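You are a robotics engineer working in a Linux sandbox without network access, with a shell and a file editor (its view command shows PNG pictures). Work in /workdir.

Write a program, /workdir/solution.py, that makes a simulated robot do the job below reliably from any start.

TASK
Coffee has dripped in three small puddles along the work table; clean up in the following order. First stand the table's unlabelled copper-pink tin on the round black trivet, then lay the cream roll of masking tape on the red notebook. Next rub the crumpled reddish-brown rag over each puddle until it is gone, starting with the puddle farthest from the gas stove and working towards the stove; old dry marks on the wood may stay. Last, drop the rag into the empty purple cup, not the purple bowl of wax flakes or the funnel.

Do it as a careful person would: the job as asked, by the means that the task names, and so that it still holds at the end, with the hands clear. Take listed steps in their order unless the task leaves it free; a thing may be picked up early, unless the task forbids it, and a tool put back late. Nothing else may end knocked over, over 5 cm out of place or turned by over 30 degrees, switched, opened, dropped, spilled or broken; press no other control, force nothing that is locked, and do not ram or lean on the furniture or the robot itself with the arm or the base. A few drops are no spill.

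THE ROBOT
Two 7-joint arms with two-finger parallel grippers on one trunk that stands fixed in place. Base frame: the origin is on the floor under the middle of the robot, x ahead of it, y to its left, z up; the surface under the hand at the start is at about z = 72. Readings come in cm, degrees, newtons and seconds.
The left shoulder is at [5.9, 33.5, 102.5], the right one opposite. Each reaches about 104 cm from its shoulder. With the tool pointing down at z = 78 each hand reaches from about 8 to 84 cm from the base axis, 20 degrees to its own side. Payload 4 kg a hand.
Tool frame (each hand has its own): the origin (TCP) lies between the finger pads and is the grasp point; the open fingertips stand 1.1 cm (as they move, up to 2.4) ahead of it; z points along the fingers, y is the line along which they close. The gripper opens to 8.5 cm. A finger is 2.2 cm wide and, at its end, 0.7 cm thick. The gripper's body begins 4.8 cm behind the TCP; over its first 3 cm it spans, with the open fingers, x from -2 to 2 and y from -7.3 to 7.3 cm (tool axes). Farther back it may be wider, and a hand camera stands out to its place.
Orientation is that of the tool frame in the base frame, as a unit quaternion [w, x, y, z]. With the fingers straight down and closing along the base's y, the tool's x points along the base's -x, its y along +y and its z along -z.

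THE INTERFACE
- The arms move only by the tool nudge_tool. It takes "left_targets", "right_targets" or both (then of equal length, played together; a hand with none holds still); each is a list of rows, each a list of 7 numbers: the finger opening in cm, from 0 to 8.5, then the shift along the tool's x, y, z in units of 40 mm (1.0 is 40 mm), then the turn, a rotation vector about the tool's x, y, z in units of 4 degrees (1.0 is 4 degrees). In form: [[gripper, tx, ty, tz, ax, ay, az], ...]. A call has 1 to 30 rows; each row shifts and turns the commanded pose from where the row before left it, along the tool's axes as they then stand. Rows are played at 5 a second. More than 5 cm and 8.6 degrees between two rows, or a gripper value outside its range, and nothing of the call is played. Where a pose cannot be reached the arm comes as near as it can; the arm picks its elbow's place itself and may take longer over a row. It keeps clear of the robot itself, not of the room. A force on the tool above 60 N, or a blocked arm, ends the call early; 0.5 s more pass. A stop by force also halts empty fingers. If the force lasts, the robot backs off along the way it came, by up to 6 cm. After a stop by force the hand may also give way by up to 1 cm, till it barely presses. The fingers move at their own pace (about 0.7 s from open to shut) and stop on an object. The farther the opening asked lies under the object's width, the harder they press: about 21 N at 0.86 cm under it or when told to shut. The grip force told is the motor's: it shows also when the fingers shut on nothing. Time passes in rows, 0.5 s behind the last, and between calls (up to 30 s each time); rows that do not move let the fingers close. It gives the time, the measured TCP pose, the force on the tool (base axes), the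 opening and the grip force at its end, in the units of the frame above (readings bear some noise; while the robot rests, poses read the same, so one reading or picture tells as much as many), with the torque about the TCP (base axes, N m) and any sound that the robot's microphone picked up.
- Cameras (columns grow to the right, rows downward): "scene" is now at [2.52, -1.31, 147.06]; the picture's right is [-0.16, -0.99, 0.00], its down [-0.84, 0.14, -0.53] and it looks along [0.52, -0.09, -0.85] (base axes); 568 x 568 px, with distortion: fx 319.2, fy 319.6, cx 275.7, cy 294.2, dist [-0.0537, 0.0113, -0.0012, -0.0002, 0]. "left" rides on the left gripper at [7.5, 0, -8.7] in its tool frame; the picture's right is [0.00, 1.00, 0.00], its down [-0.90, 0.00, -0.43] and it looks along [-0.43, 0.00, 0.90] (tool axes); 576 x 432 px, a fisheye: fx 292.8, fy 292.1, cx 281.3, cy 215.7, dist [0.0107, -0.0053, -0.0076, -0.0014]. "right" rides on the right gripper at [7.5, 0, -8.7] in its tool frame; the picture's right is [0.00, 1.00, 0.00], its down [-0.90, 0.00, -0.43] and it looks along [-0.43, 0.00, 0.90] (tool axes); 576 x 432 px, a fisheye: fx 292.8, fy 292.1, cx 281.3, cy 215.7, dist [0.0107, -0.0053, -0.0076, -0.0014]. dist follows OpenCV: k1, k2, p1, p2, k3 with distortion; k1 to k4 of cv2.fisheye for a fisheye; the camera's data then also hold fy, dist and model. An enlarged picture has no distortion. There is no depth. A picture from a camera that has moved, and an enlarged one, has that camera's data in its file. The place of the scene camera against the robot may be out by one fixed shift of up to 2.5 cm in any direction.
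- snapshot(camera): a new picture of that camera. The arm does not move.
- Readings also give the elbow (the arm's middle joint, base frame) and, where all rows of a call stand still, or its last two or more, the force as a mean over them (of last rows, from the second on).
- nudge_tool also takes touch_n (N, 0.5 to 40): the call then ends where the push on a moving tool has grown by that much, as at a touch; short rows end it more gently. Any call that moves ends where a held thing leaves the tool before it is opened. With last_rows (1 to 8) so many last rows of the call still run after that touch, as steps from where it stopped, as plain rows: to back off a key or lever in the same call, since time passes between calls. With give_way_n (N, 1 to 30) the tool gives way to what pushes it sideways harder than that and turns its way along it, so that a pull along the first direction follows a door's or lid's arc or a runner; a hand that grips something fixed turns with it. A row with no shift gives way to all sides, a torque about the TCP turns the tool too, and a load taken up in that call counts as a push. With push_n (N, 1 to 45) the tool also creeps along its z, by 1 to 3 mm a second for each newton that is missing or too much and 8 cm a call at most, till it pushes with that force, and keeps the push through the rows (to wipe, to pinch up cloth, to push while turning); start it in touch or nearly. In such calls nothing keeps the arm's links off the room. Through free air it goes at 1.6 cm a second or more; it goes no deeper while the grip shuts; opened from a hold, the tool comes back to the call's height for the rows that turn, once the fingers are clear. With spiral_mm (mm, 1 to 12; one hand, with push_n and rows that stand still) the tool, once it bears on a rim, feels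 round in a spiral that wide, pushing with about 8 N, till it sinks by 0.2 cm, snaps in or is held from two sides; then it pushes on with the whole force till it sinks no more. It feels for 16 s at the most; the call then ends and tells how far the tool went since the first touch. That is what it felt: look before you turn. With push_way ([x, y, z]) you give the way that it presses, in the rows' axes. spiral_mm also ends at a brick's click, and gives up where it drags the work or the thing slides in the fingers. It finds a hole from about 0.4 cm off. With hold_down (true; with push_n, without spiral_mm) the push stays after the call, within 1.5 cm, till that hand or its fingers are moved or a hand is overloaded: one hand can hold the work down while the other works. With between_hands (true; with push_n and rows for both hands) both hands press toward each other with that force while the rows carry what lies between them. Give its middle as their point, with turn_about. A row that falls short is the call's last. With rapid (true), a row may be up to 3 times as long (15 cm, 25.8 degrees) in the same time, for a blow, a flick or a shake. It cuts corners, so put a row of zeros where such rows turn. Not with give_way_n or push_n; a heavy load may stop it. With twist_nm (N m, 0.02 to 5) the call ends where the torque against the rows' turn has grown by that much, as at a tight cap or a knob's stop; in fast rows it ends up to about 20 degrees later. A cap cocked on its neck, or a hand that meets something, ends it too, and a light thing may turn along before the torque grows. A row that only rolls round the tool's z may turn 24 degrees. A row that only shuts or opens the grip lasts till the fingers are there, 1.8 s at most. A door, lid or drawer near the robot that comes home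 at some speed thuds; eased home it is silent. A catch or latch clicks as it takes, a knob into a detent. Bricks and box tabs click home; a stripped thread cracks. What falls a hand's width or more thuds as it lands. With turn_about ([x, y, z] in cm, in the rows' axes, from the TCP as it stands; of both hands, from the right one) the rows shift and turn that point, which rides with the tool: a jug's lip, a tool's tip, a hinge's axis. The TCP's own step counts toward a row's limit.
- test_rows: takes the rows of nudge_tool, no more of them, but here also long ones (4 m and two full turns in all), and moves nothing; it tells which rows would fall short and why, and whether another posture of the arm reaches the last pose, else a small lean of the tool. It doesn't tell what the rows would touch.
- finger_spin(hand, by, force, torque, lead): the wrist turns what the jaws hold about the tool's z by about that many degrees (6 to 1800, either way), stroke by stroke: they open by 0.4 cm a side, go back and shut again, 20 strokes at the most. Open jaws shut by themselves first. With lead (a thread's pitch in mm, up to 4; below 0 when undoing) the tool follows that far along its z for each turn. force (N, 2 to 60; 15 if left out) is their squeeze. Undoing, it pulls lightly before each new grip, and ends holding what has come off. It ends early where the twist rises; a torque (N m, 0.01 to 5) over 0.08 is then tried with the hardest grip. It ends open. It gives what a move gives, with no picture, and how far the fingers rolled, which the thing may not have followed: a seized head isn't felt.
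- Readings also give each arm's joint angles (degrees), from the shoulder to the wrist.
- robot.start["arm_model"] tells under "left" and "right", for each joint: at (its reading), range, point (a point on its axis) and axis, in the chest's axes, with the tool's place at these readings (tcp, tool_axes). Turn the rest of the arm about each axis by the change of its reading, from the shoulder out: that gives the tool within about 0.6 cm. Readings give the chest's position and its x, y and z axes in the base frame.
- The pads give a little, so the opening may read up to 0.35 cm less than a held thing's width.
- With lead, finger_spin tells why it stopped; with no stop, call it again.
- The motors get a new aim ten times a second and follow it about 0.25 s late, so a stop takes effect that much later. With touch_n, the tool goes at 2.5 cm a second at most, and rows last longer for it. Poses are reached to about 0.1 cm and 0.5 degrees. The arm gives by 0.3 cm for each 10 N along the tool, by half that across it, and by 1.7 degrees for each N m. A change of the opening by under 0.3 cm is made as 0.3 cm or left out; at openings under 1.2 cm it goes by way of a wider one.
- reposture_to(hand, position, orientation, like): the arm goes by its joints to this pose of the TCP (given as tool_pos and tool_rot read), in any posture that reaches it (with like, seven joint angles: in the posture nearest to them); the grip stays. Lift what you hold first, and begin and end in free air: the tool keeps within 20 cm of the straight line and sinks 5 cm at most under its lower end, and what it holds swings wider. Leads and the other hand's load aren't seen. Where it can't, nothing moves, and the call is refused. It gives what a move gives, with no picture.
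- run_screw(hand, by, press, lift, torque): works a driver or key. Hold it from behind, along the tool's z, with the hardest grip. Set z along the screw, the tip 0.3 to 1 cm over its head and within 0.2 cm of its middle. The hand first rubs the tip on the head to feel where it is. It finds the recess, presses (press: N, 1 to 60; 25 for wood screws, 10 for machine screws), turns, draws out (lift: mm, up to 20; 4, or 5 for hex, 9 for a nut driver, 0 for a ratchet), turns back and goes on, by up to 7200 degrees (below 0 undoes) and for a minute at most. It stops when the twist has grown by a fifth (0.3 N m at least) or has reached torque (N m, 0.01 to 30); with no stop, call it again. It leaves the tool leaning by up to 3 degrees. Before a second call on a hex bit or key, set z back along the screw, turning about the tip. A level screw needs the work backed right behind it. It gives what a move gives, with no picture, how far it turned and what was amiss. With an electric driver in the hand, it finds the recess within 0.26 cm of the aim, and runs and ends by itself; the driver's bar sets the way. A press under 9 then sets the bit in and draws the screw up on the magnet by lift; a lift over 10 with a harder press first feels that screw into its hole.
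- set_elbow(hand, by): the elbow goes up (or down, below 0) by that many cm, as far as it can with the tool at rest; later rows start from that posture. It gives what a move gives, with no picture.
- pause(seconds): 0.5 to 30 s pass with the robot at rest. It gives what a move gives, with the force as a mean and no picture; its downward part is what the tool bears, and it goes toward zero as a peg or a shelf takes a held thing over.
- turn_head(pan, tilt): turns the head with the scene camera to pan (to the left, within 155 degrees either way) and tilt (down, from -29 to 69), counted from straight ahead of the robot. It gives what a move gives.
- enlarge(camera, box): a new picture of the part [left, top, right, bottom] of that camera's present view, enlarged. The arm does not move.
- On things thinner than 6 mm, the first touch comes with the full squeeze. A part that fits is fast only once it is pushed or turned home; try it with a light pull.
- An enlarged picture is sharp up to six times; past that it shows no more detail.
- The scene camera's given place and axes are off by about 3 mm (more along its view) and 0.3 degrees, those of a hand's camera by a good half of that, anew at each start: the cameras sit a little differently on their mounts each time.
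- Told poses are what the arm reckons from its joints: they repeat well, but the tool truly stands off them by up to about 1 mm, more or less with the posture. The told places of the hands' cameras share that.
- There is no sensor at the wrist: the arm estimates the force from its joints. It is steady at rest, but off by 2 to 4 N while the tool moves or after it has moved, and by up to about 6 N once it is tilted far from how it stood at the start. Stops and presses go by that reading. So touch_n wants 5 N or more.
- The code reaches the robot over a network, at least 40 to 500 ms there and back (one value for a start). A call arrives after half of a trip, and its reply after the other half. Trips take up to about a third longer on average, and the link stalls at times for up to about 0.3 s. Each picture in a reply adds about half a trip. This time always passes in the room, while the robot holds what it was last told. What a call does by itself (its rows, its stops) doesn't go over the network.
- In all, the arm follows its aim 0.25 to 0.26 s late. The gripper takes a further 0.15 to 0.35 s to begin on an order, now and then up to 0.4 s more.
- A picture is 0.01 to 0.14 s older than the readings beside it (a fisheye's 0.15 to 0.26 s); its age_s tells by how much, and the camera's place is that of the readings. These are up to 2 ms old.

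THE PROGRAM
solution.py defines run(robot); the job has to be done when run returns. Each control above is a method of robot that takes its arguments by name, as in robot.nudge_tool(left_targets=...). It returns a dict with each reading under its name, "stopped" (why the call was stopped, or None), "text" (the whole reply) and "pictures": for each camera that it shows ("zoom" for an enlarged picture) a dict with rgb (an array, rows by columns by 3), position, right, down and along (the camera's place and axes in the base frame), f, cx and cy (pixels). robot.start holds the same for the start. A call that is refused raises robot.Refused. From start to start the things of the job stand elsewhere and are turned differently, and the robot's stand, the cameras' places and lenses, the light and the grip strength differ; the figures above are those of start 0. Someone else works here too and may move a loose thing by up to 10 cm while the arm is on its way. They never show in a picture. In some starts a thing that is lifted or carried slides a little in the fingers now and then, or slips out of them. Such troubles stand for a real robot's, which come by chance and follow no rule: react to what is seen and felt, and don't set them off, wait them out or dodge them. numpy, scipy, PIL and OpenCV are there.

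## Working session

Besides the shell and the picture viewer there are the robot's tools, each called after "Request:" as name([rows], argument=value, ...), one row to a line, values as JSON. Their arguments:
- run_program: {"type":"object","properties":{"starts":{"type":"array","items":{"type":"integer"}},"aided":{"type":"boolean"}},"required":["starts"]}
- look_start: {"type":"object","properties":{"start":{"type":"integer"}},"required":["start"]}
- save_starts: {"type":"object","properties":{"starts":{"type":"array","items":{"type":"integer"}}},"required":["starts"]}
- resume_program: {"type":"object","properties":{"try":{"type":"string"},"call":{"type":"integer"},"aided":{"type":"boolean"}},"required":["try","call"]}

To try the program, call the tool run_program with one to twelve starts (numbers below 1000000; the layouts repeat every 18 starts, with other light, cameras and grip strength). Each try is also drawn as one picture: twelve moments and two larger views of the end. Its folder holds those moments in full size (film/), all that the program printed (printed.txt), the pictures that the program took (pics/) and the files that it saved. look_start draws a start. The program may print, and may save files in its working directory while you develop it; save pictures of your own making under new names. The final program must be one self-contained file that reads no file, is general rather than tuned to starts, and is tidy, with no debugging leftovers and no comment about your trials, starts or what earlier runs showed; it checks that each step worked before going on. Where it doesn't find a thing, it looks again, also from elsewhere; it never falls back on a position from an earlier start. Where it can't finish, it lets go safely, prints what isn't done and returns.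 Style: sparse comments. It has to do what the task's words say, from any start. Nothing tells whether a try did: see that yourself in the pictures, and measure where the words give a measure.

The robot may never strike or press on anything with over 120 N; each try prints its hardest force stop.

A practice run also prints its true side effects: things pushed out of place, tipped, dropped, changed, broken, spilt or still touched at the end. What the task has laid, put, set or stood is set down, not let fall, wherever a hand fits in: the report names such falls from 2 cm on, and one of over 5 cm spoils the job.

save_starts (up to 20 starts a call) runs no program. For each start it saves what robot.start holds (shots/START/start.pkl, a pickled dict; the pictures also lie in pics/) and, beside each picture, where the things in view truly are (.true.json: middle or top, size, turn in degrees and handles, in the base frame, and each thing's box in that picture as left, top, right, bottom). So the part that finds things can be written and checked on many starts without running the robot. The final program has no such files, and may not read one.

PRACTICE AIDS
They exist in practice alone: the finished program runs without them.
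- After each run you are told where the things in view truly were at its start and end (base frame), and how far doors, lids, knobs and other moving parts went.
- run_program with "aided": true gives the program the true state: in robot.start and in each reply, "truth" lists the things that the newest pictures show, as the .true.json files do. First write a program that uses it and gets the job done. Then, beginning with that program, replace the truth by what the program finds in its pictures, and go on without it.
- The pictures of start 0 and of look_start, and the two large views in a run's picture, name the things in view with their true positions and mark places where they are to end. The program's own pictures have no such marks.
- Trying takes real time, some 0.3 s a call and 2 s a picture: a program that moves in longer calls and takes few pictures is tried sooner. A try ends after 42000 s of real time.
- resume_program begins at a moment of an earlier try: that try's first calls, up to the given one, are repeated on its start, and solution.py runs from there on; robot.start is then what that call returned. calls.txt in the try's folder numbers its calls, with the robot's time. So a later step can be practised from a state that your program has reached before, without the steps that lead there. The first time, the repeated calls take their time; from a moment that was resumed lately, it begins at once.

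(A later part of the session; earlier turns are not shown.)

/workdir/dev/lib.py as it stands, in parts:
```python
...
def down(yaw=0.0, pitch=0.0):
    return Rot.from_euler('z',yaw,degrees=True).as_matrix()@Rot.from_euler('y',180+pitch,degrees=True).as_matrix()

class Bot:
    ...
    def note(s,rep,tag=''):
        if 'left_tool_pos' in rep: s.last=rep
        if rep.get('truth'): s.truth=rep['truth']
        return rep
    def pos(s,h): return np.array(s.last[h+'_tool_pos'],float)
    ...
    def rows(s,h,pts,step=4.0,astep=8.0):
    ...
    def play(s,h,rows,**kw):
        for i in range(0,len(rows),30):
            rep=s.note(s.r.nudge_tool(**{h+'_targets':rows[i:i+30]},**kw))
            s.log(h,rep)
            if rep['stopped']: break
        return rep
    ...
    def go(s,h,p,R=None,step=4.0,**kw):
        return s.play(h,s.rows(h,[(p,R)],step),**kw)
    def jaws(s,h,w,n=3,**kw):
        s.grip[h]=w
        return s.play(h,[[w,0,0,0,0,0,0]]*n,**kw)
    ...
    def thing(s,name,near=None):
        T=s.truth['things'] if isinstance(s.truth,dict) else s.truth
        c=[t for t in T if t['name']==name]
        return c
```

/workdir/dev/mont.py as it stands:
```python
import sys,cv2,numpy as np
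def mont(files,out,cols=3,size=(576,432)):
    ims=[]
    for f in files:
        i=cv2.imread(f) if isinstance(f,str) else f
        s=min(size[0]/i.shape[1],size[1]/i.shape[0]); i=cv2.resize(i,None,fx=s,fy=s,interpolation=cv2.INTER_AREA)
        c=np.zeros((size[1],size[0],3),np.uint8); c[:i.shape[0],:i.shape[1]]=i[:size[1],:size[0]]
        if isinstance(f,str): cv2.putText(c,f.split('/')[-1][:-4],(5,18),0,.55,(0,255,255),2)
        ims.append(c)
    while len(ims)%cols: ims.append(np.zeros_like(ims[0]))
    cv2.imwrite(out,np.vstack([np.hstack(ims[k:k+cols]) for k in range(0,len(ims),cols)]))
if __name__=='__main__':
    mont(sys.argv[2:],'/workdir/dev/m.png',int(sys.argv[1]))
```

Request:
run_program(starts=[0], aided=true)

```text
start 0: the program ran to its end; ended at 44 s after 32 calls; force stops 0; side effects: rag is still touched; picture: runs/004_start0/film.png
truly, at the start (base frame, cm): empty tin middle [38.0, -3.0, 74.7], turned -90.0 degrees; trivet top [33.6, -41.2, 73.8], turned -164.0 degrees; masking tape roll middle [38.0, 20.0, 72.9], turned -90.0 degrees; notebook middle [68.8, 1.0, 72.3], turned -76.0 degrees; rag middle [55.0, 15.1, 72.8], its own corners [[50.5, 18.7, 72.5], [51.6, 11.7, 72.0], [59.0, 11.6, 72.5], [59.1, 18.4, 72.6]], 62% lying open; plastic cup middle [53.6, 30.9, 74.8], turned 169.0 degrees; tin lid middle [38.0, -3.0, 76.9], turned -90.0 degrees; fresh tissue middle [62.9, -25.0, 72.1], its own corners [[58.1, -19.5, 72.1], [57.0, -29.4, 72.0], [67.3, -30.5, 72.0], [68.2, -20.6, 72.0]], 100% lying open; spoon middle [64.0, -13.5, 72.9], turned 6.0 degrees; strip of masking tape middle [41.9, 21.3, 72.9], turned 108.0 degrees; tin lid middle [79.5, -25.0, 76.9], turned -50.0 degrees; notebook cover middle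 [68.8, 1.0, 72.6], turned to -0.0 degrees (shut 0.0, open 178.0); crumpled tissue middle [65.5, 37.4, 72.9], its own corners [[62.8, 41.0, 72.6], [63.4, 34.7, 72.0], [68.2, 34.4, 72.0], [67.6, 39.9, 72.1]], 61% lying open; empty tin middle [79.5, -25.0, 74.7], turned -50.0 degrees; scale power button middle [75.7, 21.7, 74.4], slid to -0.0 (shut 0.0, open 0.1); scale tare button middle [76.0, 20.0, 74.4], slid to -0.0 (shut 0.0, open 0.1)
truly, at the end (base frame, cm): empty tin middle [33.5, -41.2, 76.5], turned -90.0 degrees; masking tape roll middle [68.9, 1.2, 73.6], turned -89.0 degrees; notebook middle [68.9, 1.1, 72.3], turned -75.0 degrees; rag middle [55.1, 15.2, 82.1], its own corners [[52.1, 18.1, 83.8], [52.1, 11.9, 80.7], [58.8, 12.4, 83.0], [58.3, 18.5, 81.5]], 45% lying open; plastic cup middle [53.6, 30.9, 74.8], turned 169.0 degrees; tin lid middle [33.5, -41.2, 78.7], turned -90.0 degrees; strip of masking tape middle [42.9, 21.7, 72.0], turned 108.0 degrees; trivet middle [33.6, -41.2, 72.9], turned -164.0 degrees; paper tissue middle [71.5, 6.3, 72.0], its own corners [[64.3, 7.7, 72.0], [69.7, -0.8, 72.0], [78.7, 4.9, 72.0], [73.3, 13.4, 72.0]], 100% lying open; notebook cover middle [68.9, 1.1, 72.6], turned to -0.0 degrees (shut 0.0, open 178.0); scale light button middle [76.2, 18.3, 74.4], slid to -0.0 (shut 0.0, open 0.1); scale tare button middle [76.0, 20.0, 74.4], slid to -0.0 (shut 0.0, open 0.1); scale power button middle [75.7, 21.7, 74.4], slid to -0.0 (shut 0.0, open 0.1); crumpled tissue middle [65.5, 37.4, 72.9], its own corners [[62.8, 41.0, 72.6], [63.4, 34.7, 72.0], [68.2, 34.4, 72.0], [67.6, 39.9, 72.1]], 61% lying open; kitchen scale middle [81.9, 23.9, 74.1], turned -83.0 degrees; spoon middle [64.0, -13.5, 72.9], turned 6.0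 degrees
truly, parts that move: notebook cover turns from 0 (shut) to 178 (open) degrees: -0 at the start, -0 to -0 on the way, -0 at the end; scale power button slides from 0 (shut) to 1 (open) mm: -0 at the start, -0 to -0 on the way, -0 at the end; scale tare button slides from 0 (shut) to 1 (open) mm: -0 at the start, -0 to -0 on the way, -0 at the end; scale light button slides from 0 (shut) to 1 (open) mm: -0 at the start, -0 to -0 on the way, -0 at the end
t=2.2 right [37.94, -2.98, 81.99] F [-0.7, -0.6, 0.4] w 8.53 g 0.1 None []
t=3.4 right [37.99, -3.07, 75.82] F [-2.0, 0.3, -0.1] w 8.53 g 0.0 None []
t=5.2 right [38.03, -3.09, 75.84] F [-1.5, 0.0, -1.1] w 6.7 g 20.4 None []
t=6.5 right [38.05, -2.98, 78.66] F [-0.1, -0.2, -2.0] w 6.7 g 20.3 None []
t=9.7 right [33.42, -41.13, 78.37] F [-1.1, 1.1, -0.4] w 6.7 g 20.7 None []
t=11.4 right [33.55, -41.19, 77.68] F [-0.6, 0.4, 0.4] w 6.7 g 20.6 stopped in row 4 (right hand): the force on the tool changed by as much as was asked; the commanded pose now lies on the row's line, as far along as the tool got []
t=13.2 right [33.56, -41.19, 77.68] F [-0.4, 0.5, -0.1] w 8.5 g 0.0 None []
t=14.8 right [33.5, -41.18, 94.94] F [-0.3, -0.7, -1.4] w 8.5 g 0.1 None []
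t=17.2 left [37.94, 23.74, 79.93] F [0.9, -0.4, -1.7] w 3.56 g 0.1 None []
t=18.4 left [38.04, 23.85, 74.28] F [0.6, 0.7, 3.7] w 3.56 g 0.1 None []
t=20.9 left [38.05, 23.8, 74.4] F [0.5, -0.5, 2.5] w 0.61 g 20.1 None []
t=22.1 left [38.0, 23.85, 76.88] F [0.7, 0.0, -1.2] w 0.61 g 19.0 None []
t=25.7 left [68.9, 4.81, 77.41] F [0.6, -0.4, -1.1] w 0.61 g 19.7 None []
t=28.8 left [68.9, 4.87, 75.08] F [1.8, 0.7, 0.8] w 0.61 g 19.8 stopped in row 11 (left hand): the force on the tool changed by as much as was asked; the commanded pose now lies on the row's line, as far along as the tool got []
t=30.6 left [68.89, 4.88, 75.07] F [2.3, 1.0, 0.3] w 2.99 g 0.1 None []
t=31.8 left [68.71, 4.73, 85.04] F [1.4, 0.0, -1.5] w 2.99 g 0.0 None []
t=34.5 left [55.17, 15.08, 80.0] F [-1.1, 0.3, -2.5] w 5.0 g 0.0 None []
t=38.0 left [55.07, 15.06, 74.2] F [-0.7, -0.8, 1.8] w 5.0 g 0.3 stopped in row 14 (left hand): the force on the tool changed by as much as was asked; the commanded pose now lies on the row's line, as far along as the tool got []
t=39.7 left [55.03, 15.17, 75.02] F [-0.2, 0.0, -1.6] w 5.0 g 0.0 None []
t=41.8 left [55.03, 15.17, 75.02] F [0.0, 0.1, -1.4] w 0.14 g 20.8 None []
t=43.6 left [54.99, 15.14, 84.13] F [1.9, 0.1, 0.9] w 0.14 g 20.9 None []
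[{'name': 'rag', 'centre': [55.1, 15.2, 82.1], 'corners': [[58.9, 12.4, 83.1], [58.3, 18.5, 81.6], [50.7, 17.2, 83.6], [51.7, 12.1, 81.2]], 'top_z': 84.4, 'own_corners': [[52.1, 18.1, 83.8], [52.1, 11.9, 80.8], [58.9, 12.4, 83.1], [58.3, 18.5, 81.6]], 'lies_open': 0.45}]
```

```bash
cd /workdir/runs/004_start0/pics; python3 /workdir/dev/mont.py 3 $(ls *.png | grep -v ^000)
```

```text
(no output)
```

View /workdir/dev/m.png

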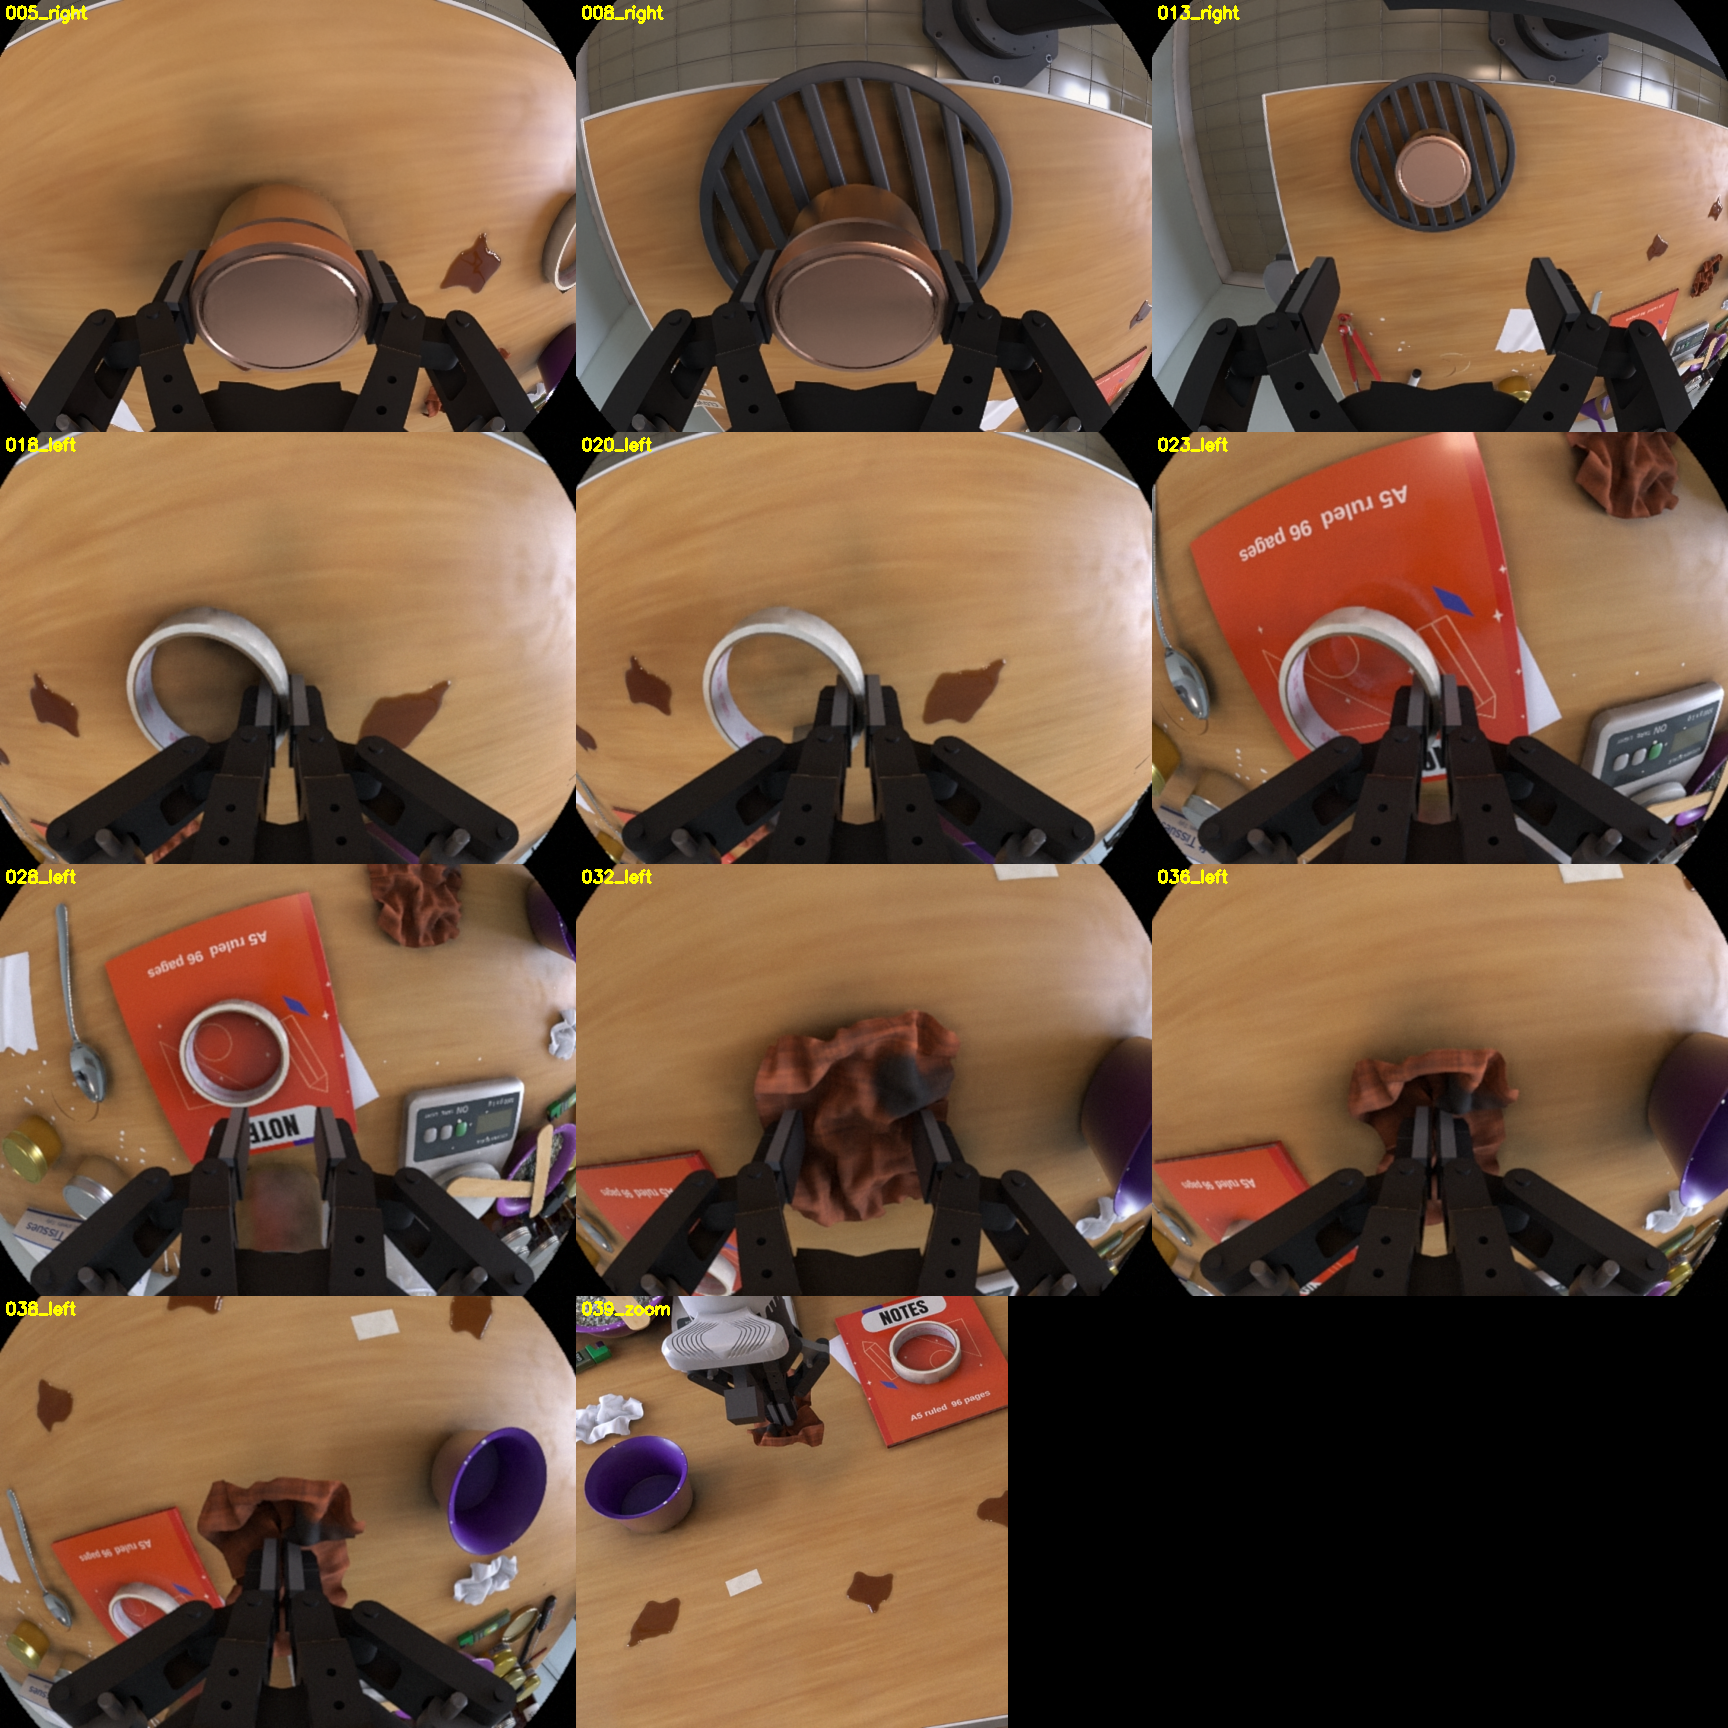

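```bash
cd /workdir; cat > dev/geo.py <<'EOF'
import numpy as np, cv2, json
def load(png):
    d=json.load(open(png[:-4]+'.json'))
    d={k:(np.array(v,float) if isinstance(v,list) else v) for k,v in d.items()}
    d['rgb']=cv2.imread(png)[...,::-1].copy(); return d
def project(pic,P):
    d=np.asarray(P,float)-pic['position']
    x,y,z=d@pic['right'],d@pic['down'],d@pic['along']
    k=pic.get('dist'); 
    if pic.get('model')=='fisheye':
        r=np.hypot(x,y)+1e-9; t=np.arctan2(r,z); t2=t*t
        s=t*(1+t2*(k[0]+t2*(k[1]+t2*(k[2]+t2*k[3]))))/r
        u,v,ok=x*s,y*s,t<1.05
    else:
        ok=z>1e-3; z=np.where(ok,z,1); u,v=x/z,y/z
        if k is not None:
            r2=u*u+v*v; ok=ok&(r2<3); g=1+r2*(k[0]+r2*(k[1]+r2*k[4]))
            u,v=u*g+2*k[2]*u*v+k[3]*(r2+2*u*u),v*g+k[2]*(r2+2*v*v)+2*k[3]*u*v
    u=pic['cx']+pic['f']*u; v=pic['cy']+pic.get('fy',pic['f'])*v
    h,w=pic['rgb'].shape[:2]
    return u,v,ok&(u>=0)&(v>=0)&(u<=w-1)&(v<=h-1)
def ortho(pic,z,x0,x1,y0,y1,res=0.2):
    xs=np.arange(x1,x0,-res); ys=np.arange(y1,y0,-res)
    X,Y=np.meshgrid(xs,ys,indexing='ij')
    u,v,ok=project(pic,np.stack([X,Y,np.full_like(X,z)],-1))
    im=cv2.remap(pic['rgb'],u.astype('f4'),v.astype('f4'),cv2.INTER_LINEAR); im[~ok]=0
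    return im,ok,X,Y
EOF
python3 -c "
import json,sys
for i in range(18):
    T={}
    for c in ['scene','left','right']:
        for t in json.load(open(f'shots/{i}/pics/000_{c}.true.json'))['things']: T[t['name']]=t
    s=T.get('strip of masking tape',{}); print(i,T['masking tape roll']['centre'],T['masking tape roll']['yaw'],s.get('centre'),s.get('yaw'),s.get('tilt'),s.get('foot_top_z'))
sys.path.insert(0,'dev')
from geo import *
from mont import mont
ims=[]
for i in range(18):
    p=load(f'shots/{i}/pics/000_left.png')
    T={t['name']:t for t in json.load(open(f'shots/{i}/pics/000_scene.true.json'))['things']}
    r=T['rag']['centre']
    im,ok,X,Y=ortho(p,72,r[0]-26,r[0]-4,r[1]-26,r[1]+22,0.085); ims.append(im[...,::-1].copy())
mont(ims,'dev/m.png',3,(566,260))
"

```

```text
0 [38.0, 20.0, 72.9] -90.0 [41.9, 21.3, 72.9] 108.0 90 [72.0, 73.8]
1 [33.0, 20.0, 72.9] -90.0 [36.9, 21.3, 72.9] 108.0 90 [72.0, 73.8]
2 [38.0, 16.0, 72.9] 147.0 [36.9, 12.0, 72.9] -15.0 90 [72.0, 73.8]
3 [33.0, 10.0, 72.9] -90.0 [36.9, 11.3, 72.9] 108.0 90 [72.0, 73.8]
4 [38.0, 10.0, 72.9] -90.0 [41.9, 11.3, 72.9] 108.0 90 [72.0, 73.8]
5 [43.0, 20.0, 72.9] -90.0 [46.9, 21.3, 72.9] 108.0 90 [72.0, 73.8]
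6 [38.0, 10.0, 72.9] -90.0 [41.9, 11.3, 72.9] 108.0 90 [72.0, 73.8]
7 [38.0, 15.0, 72.9] -90.0 [41.9, 16.3, 72.9] 108.0 90 [72.0, 73.8]
8 [39.4, 11.3, 72.9] 90.0 [35.5, 10.0, 72.9] -72.0 90 [72.0, 73.8]
9 [33.0, 10.0, 72.9] -90.0 [36.9, 11.3, 72.9] 108.0 90 [72.0, 73.8]
10 [36.4, 10.3, 72.9] -12.0 [36.0, 14.4, 72.9] -174.0 90 [72.0, 73.8]
11 [33.0, 10.0, 72.9] -90.0 [36.9, 11.3, 72.9] 108.0 90 [72.0, 73.8]
12 [37.5, 15.1, 72.9] -76.0 [41.0, 17.3, 72.9] 122.0 90 [72.0, 73.8]
13 [33.2, 17.0, 72.9] -92.0 None None None None
14 [43.3, 11.2, 72.9] 123.0 [40.7, 8.0, 72.9] -39.0 90 [72.0, 73.8]
15 [38.0, 15.0, 72.9] -90.0 [41.9, 16.3, 72.9] 108.0 90 [72.0, 73.8]
16 [38.0, 10.0, 72.9] -90.0 [41.9, 11.3, 72.9] 108.0 90 [72.0, 73.8]
17 [38.0, 15.0, 72.9] -90.0 [41.9, 16.3, 72.9] 108.0 90 [72.0, 73.8]
```

View /workdir/dev/m.png

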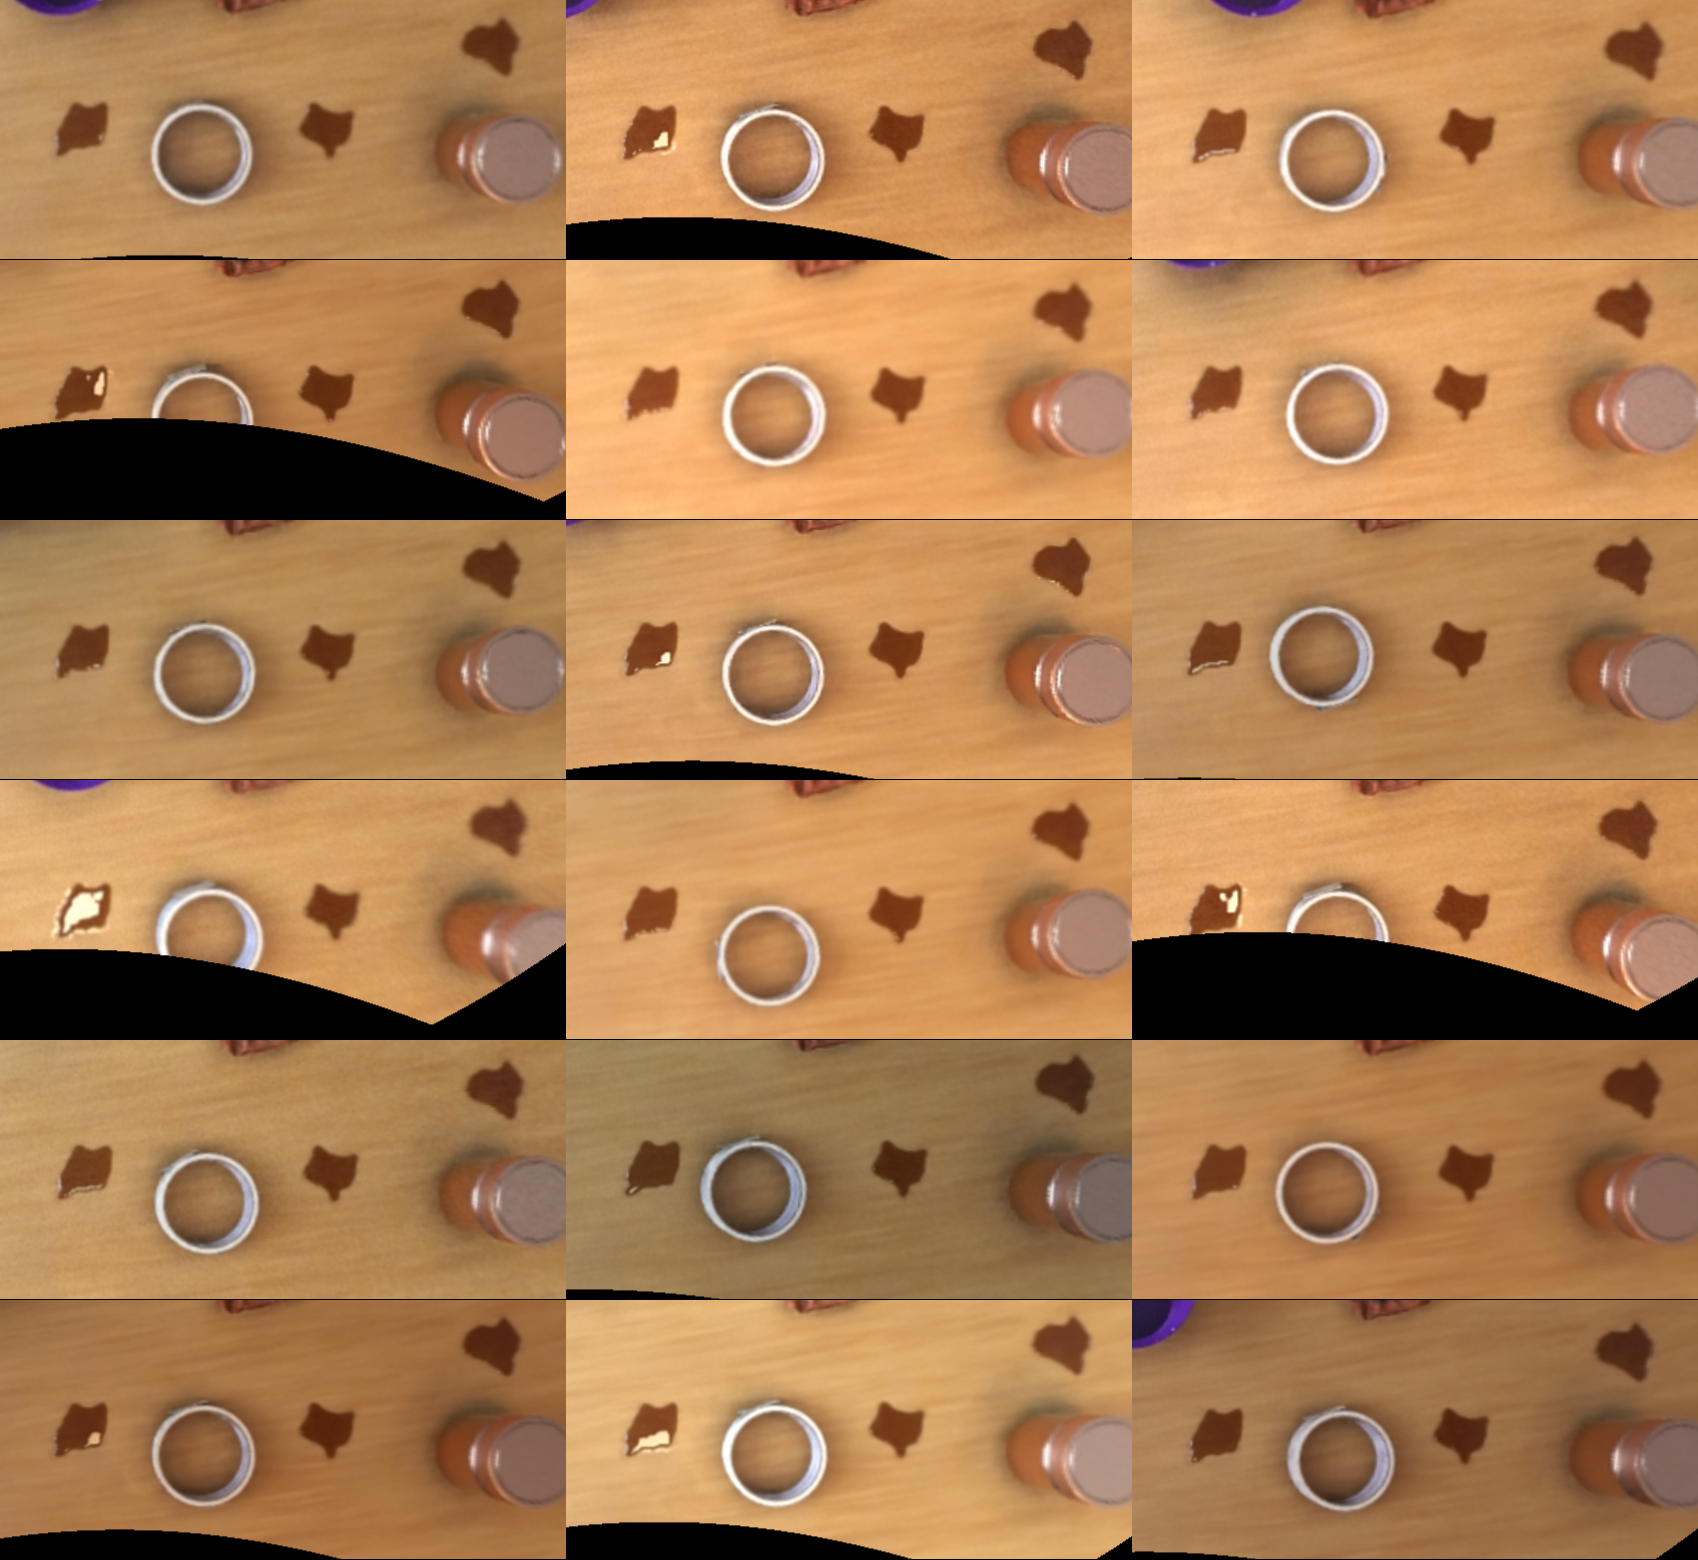

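```bash
cd /workdir; cat dev/lib.py > solution.py; cat >> solution.py <<'EOF'

def run(robot):
    b=Bot(robot)
    b.grip['left']=0
    b.note(robot.pause(seconds=0.5))
    def look(p):
        b.go('left',[p[0]+8,p[1],84],down())
        robot.snapshot(camera='left')
        print(b.thing('rag'))
    p=np.array([47.2,-4.8])
    b.go('left',[*p,78],down())
    b.go('left',[*p,73],down(),step=.4,touch_n=6)
    robot.snapshot(camera='left')
    look(p)
    for k in range(2):
        b.go('left',[*p,77],down())
        b.go('left',[*p,73],down(),step=.4,touch_n=6)
        z=b.pos('left')[2]
        pts=[([p[0]+dx,p[1]+dy,z],None) for dx,dy in [(2.5,0),(-2.5,0),(2.5,0),(-2.5,0),(0,0)]]
        b.play('left',b.rows('left',pts,step=1),push_n=6)
        robot.snapshot(camera='left')
        b.go('left',[*p,80],down())
        look(p)
    p=np.array([40.2,9.3])
    for k in range(2):
        b.go('left',[*p,77],down())
        b.go('left',[*p,73],down(),step=.4,touch_n=6)
        z=b.pos('left')[2]
        pts=[([p[0]+1.5*np.cos(a),p[1]+1.5*np.sin(a),z],None) for a in np.arange(0,4*np.pi,.5)]
        b.play('left',b.rows('left',pts,step=1),push_n=6)
        b.go('left',[*p,80],down())
        look(p)
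EOF
```

```text
(no output)
```

Request:
resume_program(try="runs/004_start0", call=30, aided=true)

```text
start 0: the program ran to its end; ended at 99 s after 32 calls; force stops 0; side effects: rag is still touched; picture: runs/005_start0/film.png
truly, at the start (base frame, cm): empty tin middle [38.0, -3.0, 74.7], turned -90.0 degrees; trivet top [33.6, -41.2, 73.8], turned -164.0 degrees; masking tape roll middle [38.0, 20.0, 72.9], turned -90.0 degrees; notebook middle [68.8, 1.0, 72.3], turned -76.0 degrees; rag middle [55.0, 15.1, 72.8], its own corners [[50.5, 18.7, 72.5], [51.6, 11.7, 72.0], [59.0, 11.6, 72.5], [59.1, 18.4, 72.6]], 62% lying open; plastic cup middle [53.6, 30.9, 74.8], turned 169.0 degrees; tin lid middle [38.0, -3.0, 76.9], turned -90.0 degrees; fresh tissue middle [62.9, -25.0, 72.1], its own corners [[58.1, -19.5, 72.1], [57.0, -29.4, 72.0], [67.3, -30.5, 72.0], [68.2, -20.6, 72.0]], 100% lying open; spoon middle [64.0, -13.5, 72.9], turned 6.0 degrees; strip of masking tape middle [41.9, 21.3, 72.9], turned 108.0 degrees; tin lid middle [79.5, -25.0, 76.9], turned -50.0 degrees; notebook cover middle [68.8, 1.0, 72.6], turned to -0.0 degrees (shut 0.0, open 178.0); crumpled tissue middle [65.5, 37.4, 72.9], its own corners [[62.8, 41.0, 72.6], [63.4, 34.7, 72.0], [68.2, 34.4, 72.0], [67.6, 39.9, 72.1]], 61% lying open; empty tin middle [79.5, -25.0, 74.7], turned -50.0 degrees; scale power button middle [75.7, 21.7, 74.4], slid to -0.0 (shut 0.0, open 0.1); scale tare button middle [76.0, 20.0, 74.4], slid to -0.0 (shut 0.0, open 0.1)
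truly, at the end (base frame, cm): empty tin middle [33.5, -41.2, 76.5], turned -90.0 degrees; masking tape roll middle [68.9, 1.2, 73.6], turned -89.0 degrees; notebook middle [68.9, 1.1, 72.3], turned -75.0 degrees; rag middle [48.4, 9.5, 81.4], its own corners [[45.5, 12.2, 83.7], [45.1, 7.2, 79.6], [52.8, 7.0, 81.2], [51.6, 12.2, 79.6]], 42% lying open; plastic cup middle [53.6, 30.9, 74.8], turned 169.0 degrees; tin lid middle [33.5, -41.2, 78.7], turned -90.0 degrees; strip of masking tape middle [42.9, 21.7, 72.0], turned 108.0 degrees; trivet middle [33.6, -41.2, 72.9], turned -164.0 degrees; notebook cover middle [68.9, 1.1, 72.6], turned to -0.0 degrees (shut 0.0, open 178.0); paper tissue middle [71.5, 6.3, 72.0], its own corners [[64.3, 7.7, 72.0], [69.7, -0.8, 72.0], [78.7, 4.9, 72.0], [73.3, 13.4, 72.0]], 100% lying open; scale light button middle [76.2, 18.3, 74.4], slid to -0.0 (shut 0.0, open 0.1); scale tare button middle [76.0, 20.0, 74.4], slid to -0.0 (shut 0.0, open 0.1); spoon middle [64.0, -13.5, 72.9], turned 6.0 degrees; scale power button middle [75.7, 21.7, 74.4], slid to -0.0 (shut 0.0, open 0.1); crumpled tissue middle [65.5, 37.4, 72.9], its own corners [[62.8, 41.0, 72.6], [63.4, 34.7, 72.0], [68.2, 34.4, 72.0], [67.6, 39.9, 72.1]], 61% lying open; tape label middle [53.0, -60.2, 72.2], turned -99.0 degrees
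truly, parts that move: notebook cover turns from 0 (shut) to 178 (open) degrees: -0 at the start, -0 to -0 on the way, -0 at the end; scale power button slides from 0 (shut) to 1 (open) mm: -0 at the start, -0 to -0 on the way, -0 at the end; scale tare button slides from 0 (shut) to 1 (open) mm: -0 at the start, -0 to -0 on the way, -0 at the end; scale light button slides from 0 (shut) to 1 (open) mm: -0 at the start, -0 to -0 on the way, -0 at the end
 [[52.4, -1.9, 83.9], [52.2, -8.0, 80.9], [59.4, -7.3, 83.2], [58.6, -1.6, 80.6]], 'lies_open': 0.44}]
t=63.8 left [47.21, -4.74, 76.88] F [2.0, 0.2, -3.0] w 0.14 g 20.7 None []
t=66.1 left [47.22, -4.84, 74.53] F [0.4, 2.0, 0.0] w 0.14 g 20.1 stopped in row 8 (left hand): the force on the tool changed by as much as was asked; the commanded pose now lies on the row's line, as far along as the tool got []
t=70.9 left [47.18, -4.92, 74.48] F [-0.6, -0.7, 7.0] w 0.14 g 20.4 None []
t=72.2 left [47.25, -4.67, 79.62] F [1.9, -0.4, -0.8] w 0.14 g 20.9 None []
t=73.5 left [55.15, -4.88, 83.92] F [-0.5, -0.7, -1.7] w 0.14 g 20.8 None []
[{'name': 'rag', 'centre': [55.3, -4.7, 81.9], 'corners': [[59.4, -7.3, 83.1], [58.6, -1.6, 80.4], [51.0, -2.8, 83.5], [51.8, -7.8, 81.0]], 'top_z': 84.1, 'own_corners': [[52.4, -1.9, 83.7], [52.1, -7.9, 80.5], [59.4, -7.3, 83.1], [58.6, -1.6, 80.4]], 'lies_open': 0.44}]
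t=75.5 left [40.25, 9.56, 77.17] F [0.2, 1.0, -2.7] w 0.14 g 20.6 None []
t=77.9 left [40.33, 9.33, 74.52] F [1.3, -1.6, -0.5] w 0.14 g 20.6 stopped in row 9 (left hand): the force on the tool changed by as much as was asked; the commanded pose now lies on the row's line, as far along as the tool got []
t=84.0 left [41.63, 8.97, 74.5] F [0.7, -2.1, 4.6] w 0.14 g 20.5 None []
t=85.0 left [40.21, 9.53, 79.74] F [-1.0, -0.7, -2.6] w 0.14 g 20.5 None []
t=86.4 left [48.21, 9.22, 83.98] F [-2.0, -1.6, -2.3] w 0.14 g 21.1 None []
[{'name': 'rag', 'centre': [48.4, 9.4, 81.5], 'corners': [[53.0, 6.9, 81.5], [51.7, 12.2, 79.8], [43.9, 11.1, 83.6], [44.6, 7.1, 80.3]], 'top_z': 84.3, 'own_corners': [[45.3, 12.1, 83.9], [45.1, 7.1, 79.5], [53.0, 6.9, 81.5], [51.7, 12.2, 79.8]], 'lies_open': 0.41}]
t=87.8 left [40.14, 9.3, 76.97] F [0.4, 0.7, -1.5] w 0.14 g 21.2 None []
t=90.1 left [40.23, 9.28, 74.52] F [1.0, -0.4, -0.5] w 0.14 g 21.0 stopped in row 8 (left hand): the force on the tool changed by as much as was asked; the commanded pose now lies on the row's line, as far along as the tool got []
t=96.1 left [41.69, 8.98, 74.49] F [-1.2, -2.2, 5.7] w 0.14 g 20.6 None []
t=97.1 left [40.27, 9.6, 79.81] F [-1.0, 0.4, -1.2] w 0.14 g 20.4 None []
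t=98.4 left [48.2, 9.24, 83.85] F [-1.3, 1.0, -1.5] w 0.14 g 20.7 None []
[{'name': 'rag', 'centre': [48.4, 9.5, 81.4], 'corners': [[52.9, 7.0, 81.1], [51.6, 12.2, 79.6], [44.1, 11.4, 83.5], [44.6, 7.2, 80.4]], 'top_z': 84.2, 'own_corners': [[45.6, 12.1, 83.8], [45.1, 7.2, 79.6], [52.9, 7.0, 81.1], [51.6, 12.2, 79.6]], 'lies_open': 0.41}]
```

```bash
cd /workdir/runs/005_start0/pics; grep ^t= ../printed.txt | head -14;  python3 /workdir/dev/mont.py 3 $(ls *.png | grep -v ^000 | tail -9)
```

```text
t=46.5 left [47.28, -4.87, 78.07] F [1.4, -0.3, -0.3] w 0.14 g 20.8 None []
t=49.4 left [47.22, -4.85, 74.51] F [1.7, -0.6, -0.3] w 0.14 g 20.9 stopped in row 11 (left hand): the force on the tool changed by as much as was asked; the commanded pose now lies on the row's line, as far along as the tool got []
t=51.1 left [55.21, -4.73, 84.01] F [0.1, -0.2, -1.1] w 0.14 g 21.0 None []
t=52.5 left [47.15, -4.78, 77.03] F [0.2, 0.1, 1.1] w 0.14 g 20.0 None []
t=54.9 left [47.22, -4.8, 74.51] F [-0.6, 0.9, 0.9] w 0.14 g 21.2 stopped in row 9 (left hand): the force on the tool changed by as much as was asked; the commanded pose now lies on the row's line, as far along as the tool got []
t=59.8 left [47.07, -4.88, 74.5] F [-1.8, 0.5, 6.2] w 0.14 g 20.6 None []
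t=61.0 left [47.3, -4.66, 79.6] F [1.3, 0.6, 0.6] w 0.14 g 21.0 None []
t=62.2 left [55.18, -4.91, 84.07] F [1.3, -0.1, -0.9] w 0.14 g 20.6 None []
t=63.8 left [47.21, -4.74, 76.88] F [2.0, 0.2, -3.0] w 0.14 g 20.7 None []
t=66.1 left [47.22, -4.84, 74.53] F [0.4, 2.0, 0.0] w 0.14 g 20.1 stopped in row 8 (left hand): the force on the tool changed by as much as was asked; the commanded pose now lies on the row's line, as far along as the tool got []
t=70.9 left [47.18, -4.92, 74.48] F [-0.6, -0.7, 7.0] w 0.14 g 20.4 None []
t=72.2 left [47.25, -4.67, 79.62] F [1.9, -0.4, -0.8] w 0.14 g 20.9 None []
t=73.5 left [55.15, -4.88, 83.92] F [-0.5, -0.7, -1.7] w 0.14 g 20.8 None []
t=75.5 left [40.25, 9.56, 77.17] F [0.2, 1.0, -2.7] w 0.14 g 20.6 None []
```

View /workdir/dev/m.png

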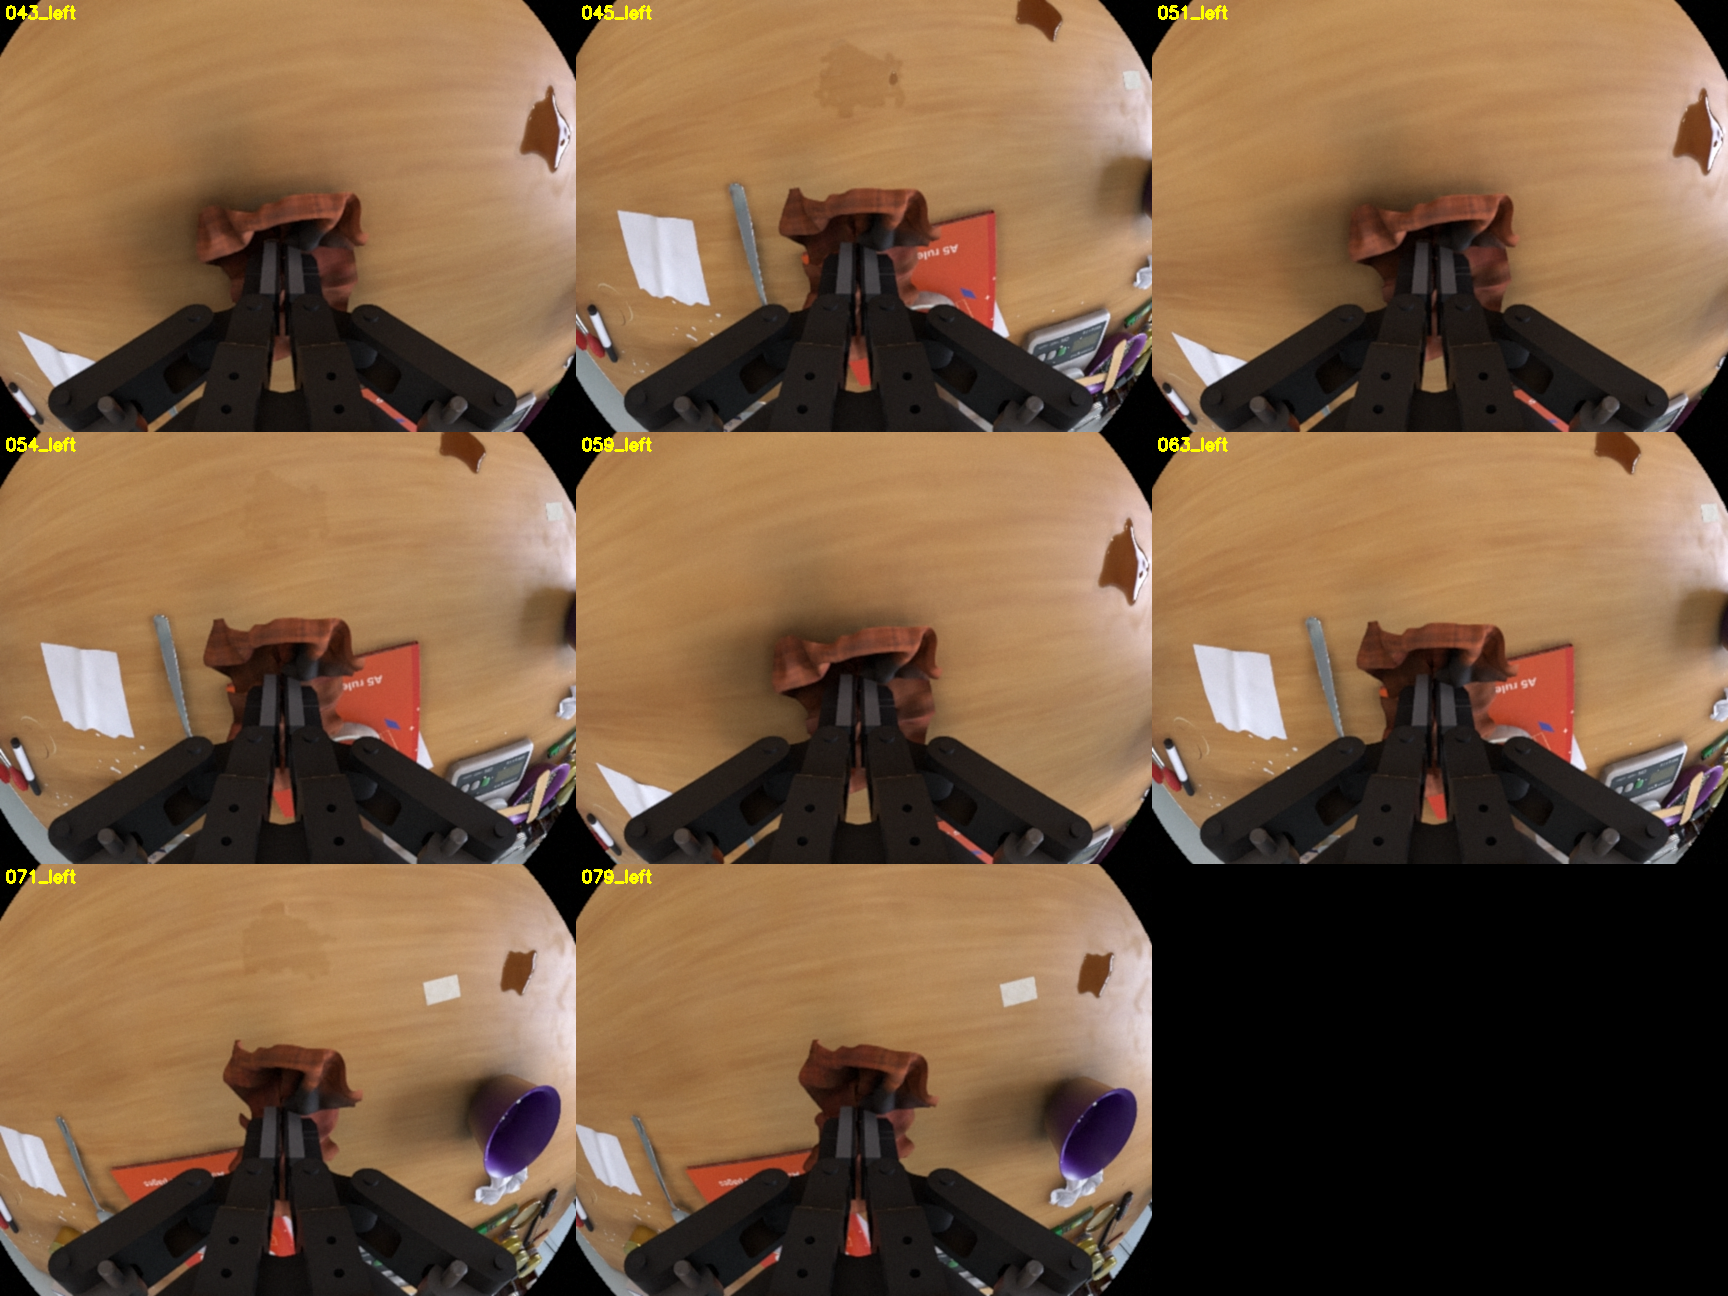

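```bash
cd /workdir; cat dev/lib.py > solution.py; cat >> solution.py <<'EOF'

def run(robot):
    b=Bot(robot)
    b.grip['left']=0
    b.note(robot.pause(seconds=0.5))
    def look(p):
        b.go('left',[p[0]+6,p[1],86],down())
        robot.snapshot(camera='left')
    p=np.array([40.1,30.0])
    look(p)
    for k in range(2):
        b.go('left',[*p,77],down())
        b.go('left',[*p,73],down(),step=.4,touch_n=6)
        z=b.pos('left')[2]
        pts=[([p[0]+1.5*np.cos(a),p[1]+1.5*np.sin(a),z],None) for a in np.arange(0,4*np.pi,.5)]
        b.play('left',b.rows('left',pts,step=1),push_n=6)
        b.go('left',[*p,80],down())
        look(p)
        robot.pause(seconds=10)
        robot.snapshot(camera='left')
    p=np.array([42.9,21.7])
    b.go('left',[42.9,26,77],down())
    b.go('left',[42.9,26,73],down(),step=.4,touch_n=6)
    z=b.pos('left')[2]
    b.play('left',b.rows('left',[([42.9,12,z],None)],step=1),push_n=6)
    b.go('left',[42.9,12,80],down())
    look(p)
    cup=[53.6,30.9]
    b.go('left',[*cup,86],down())
    robot.snapshot(camera='left')
    b.go('left',[*cup,76.5],down(),step=.5,touch_n=6)
    robot.snapshot(camera='left')
    b.jaws('left',3.5,4)
    b.go('left',[*cup,88],down(),step=2)
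    b.jaws('left',8.5,4)
    b.note(robot.snapshot(camera='left'))
    print(b.thing('rag'))
EOF
```

```text
(no output)
```

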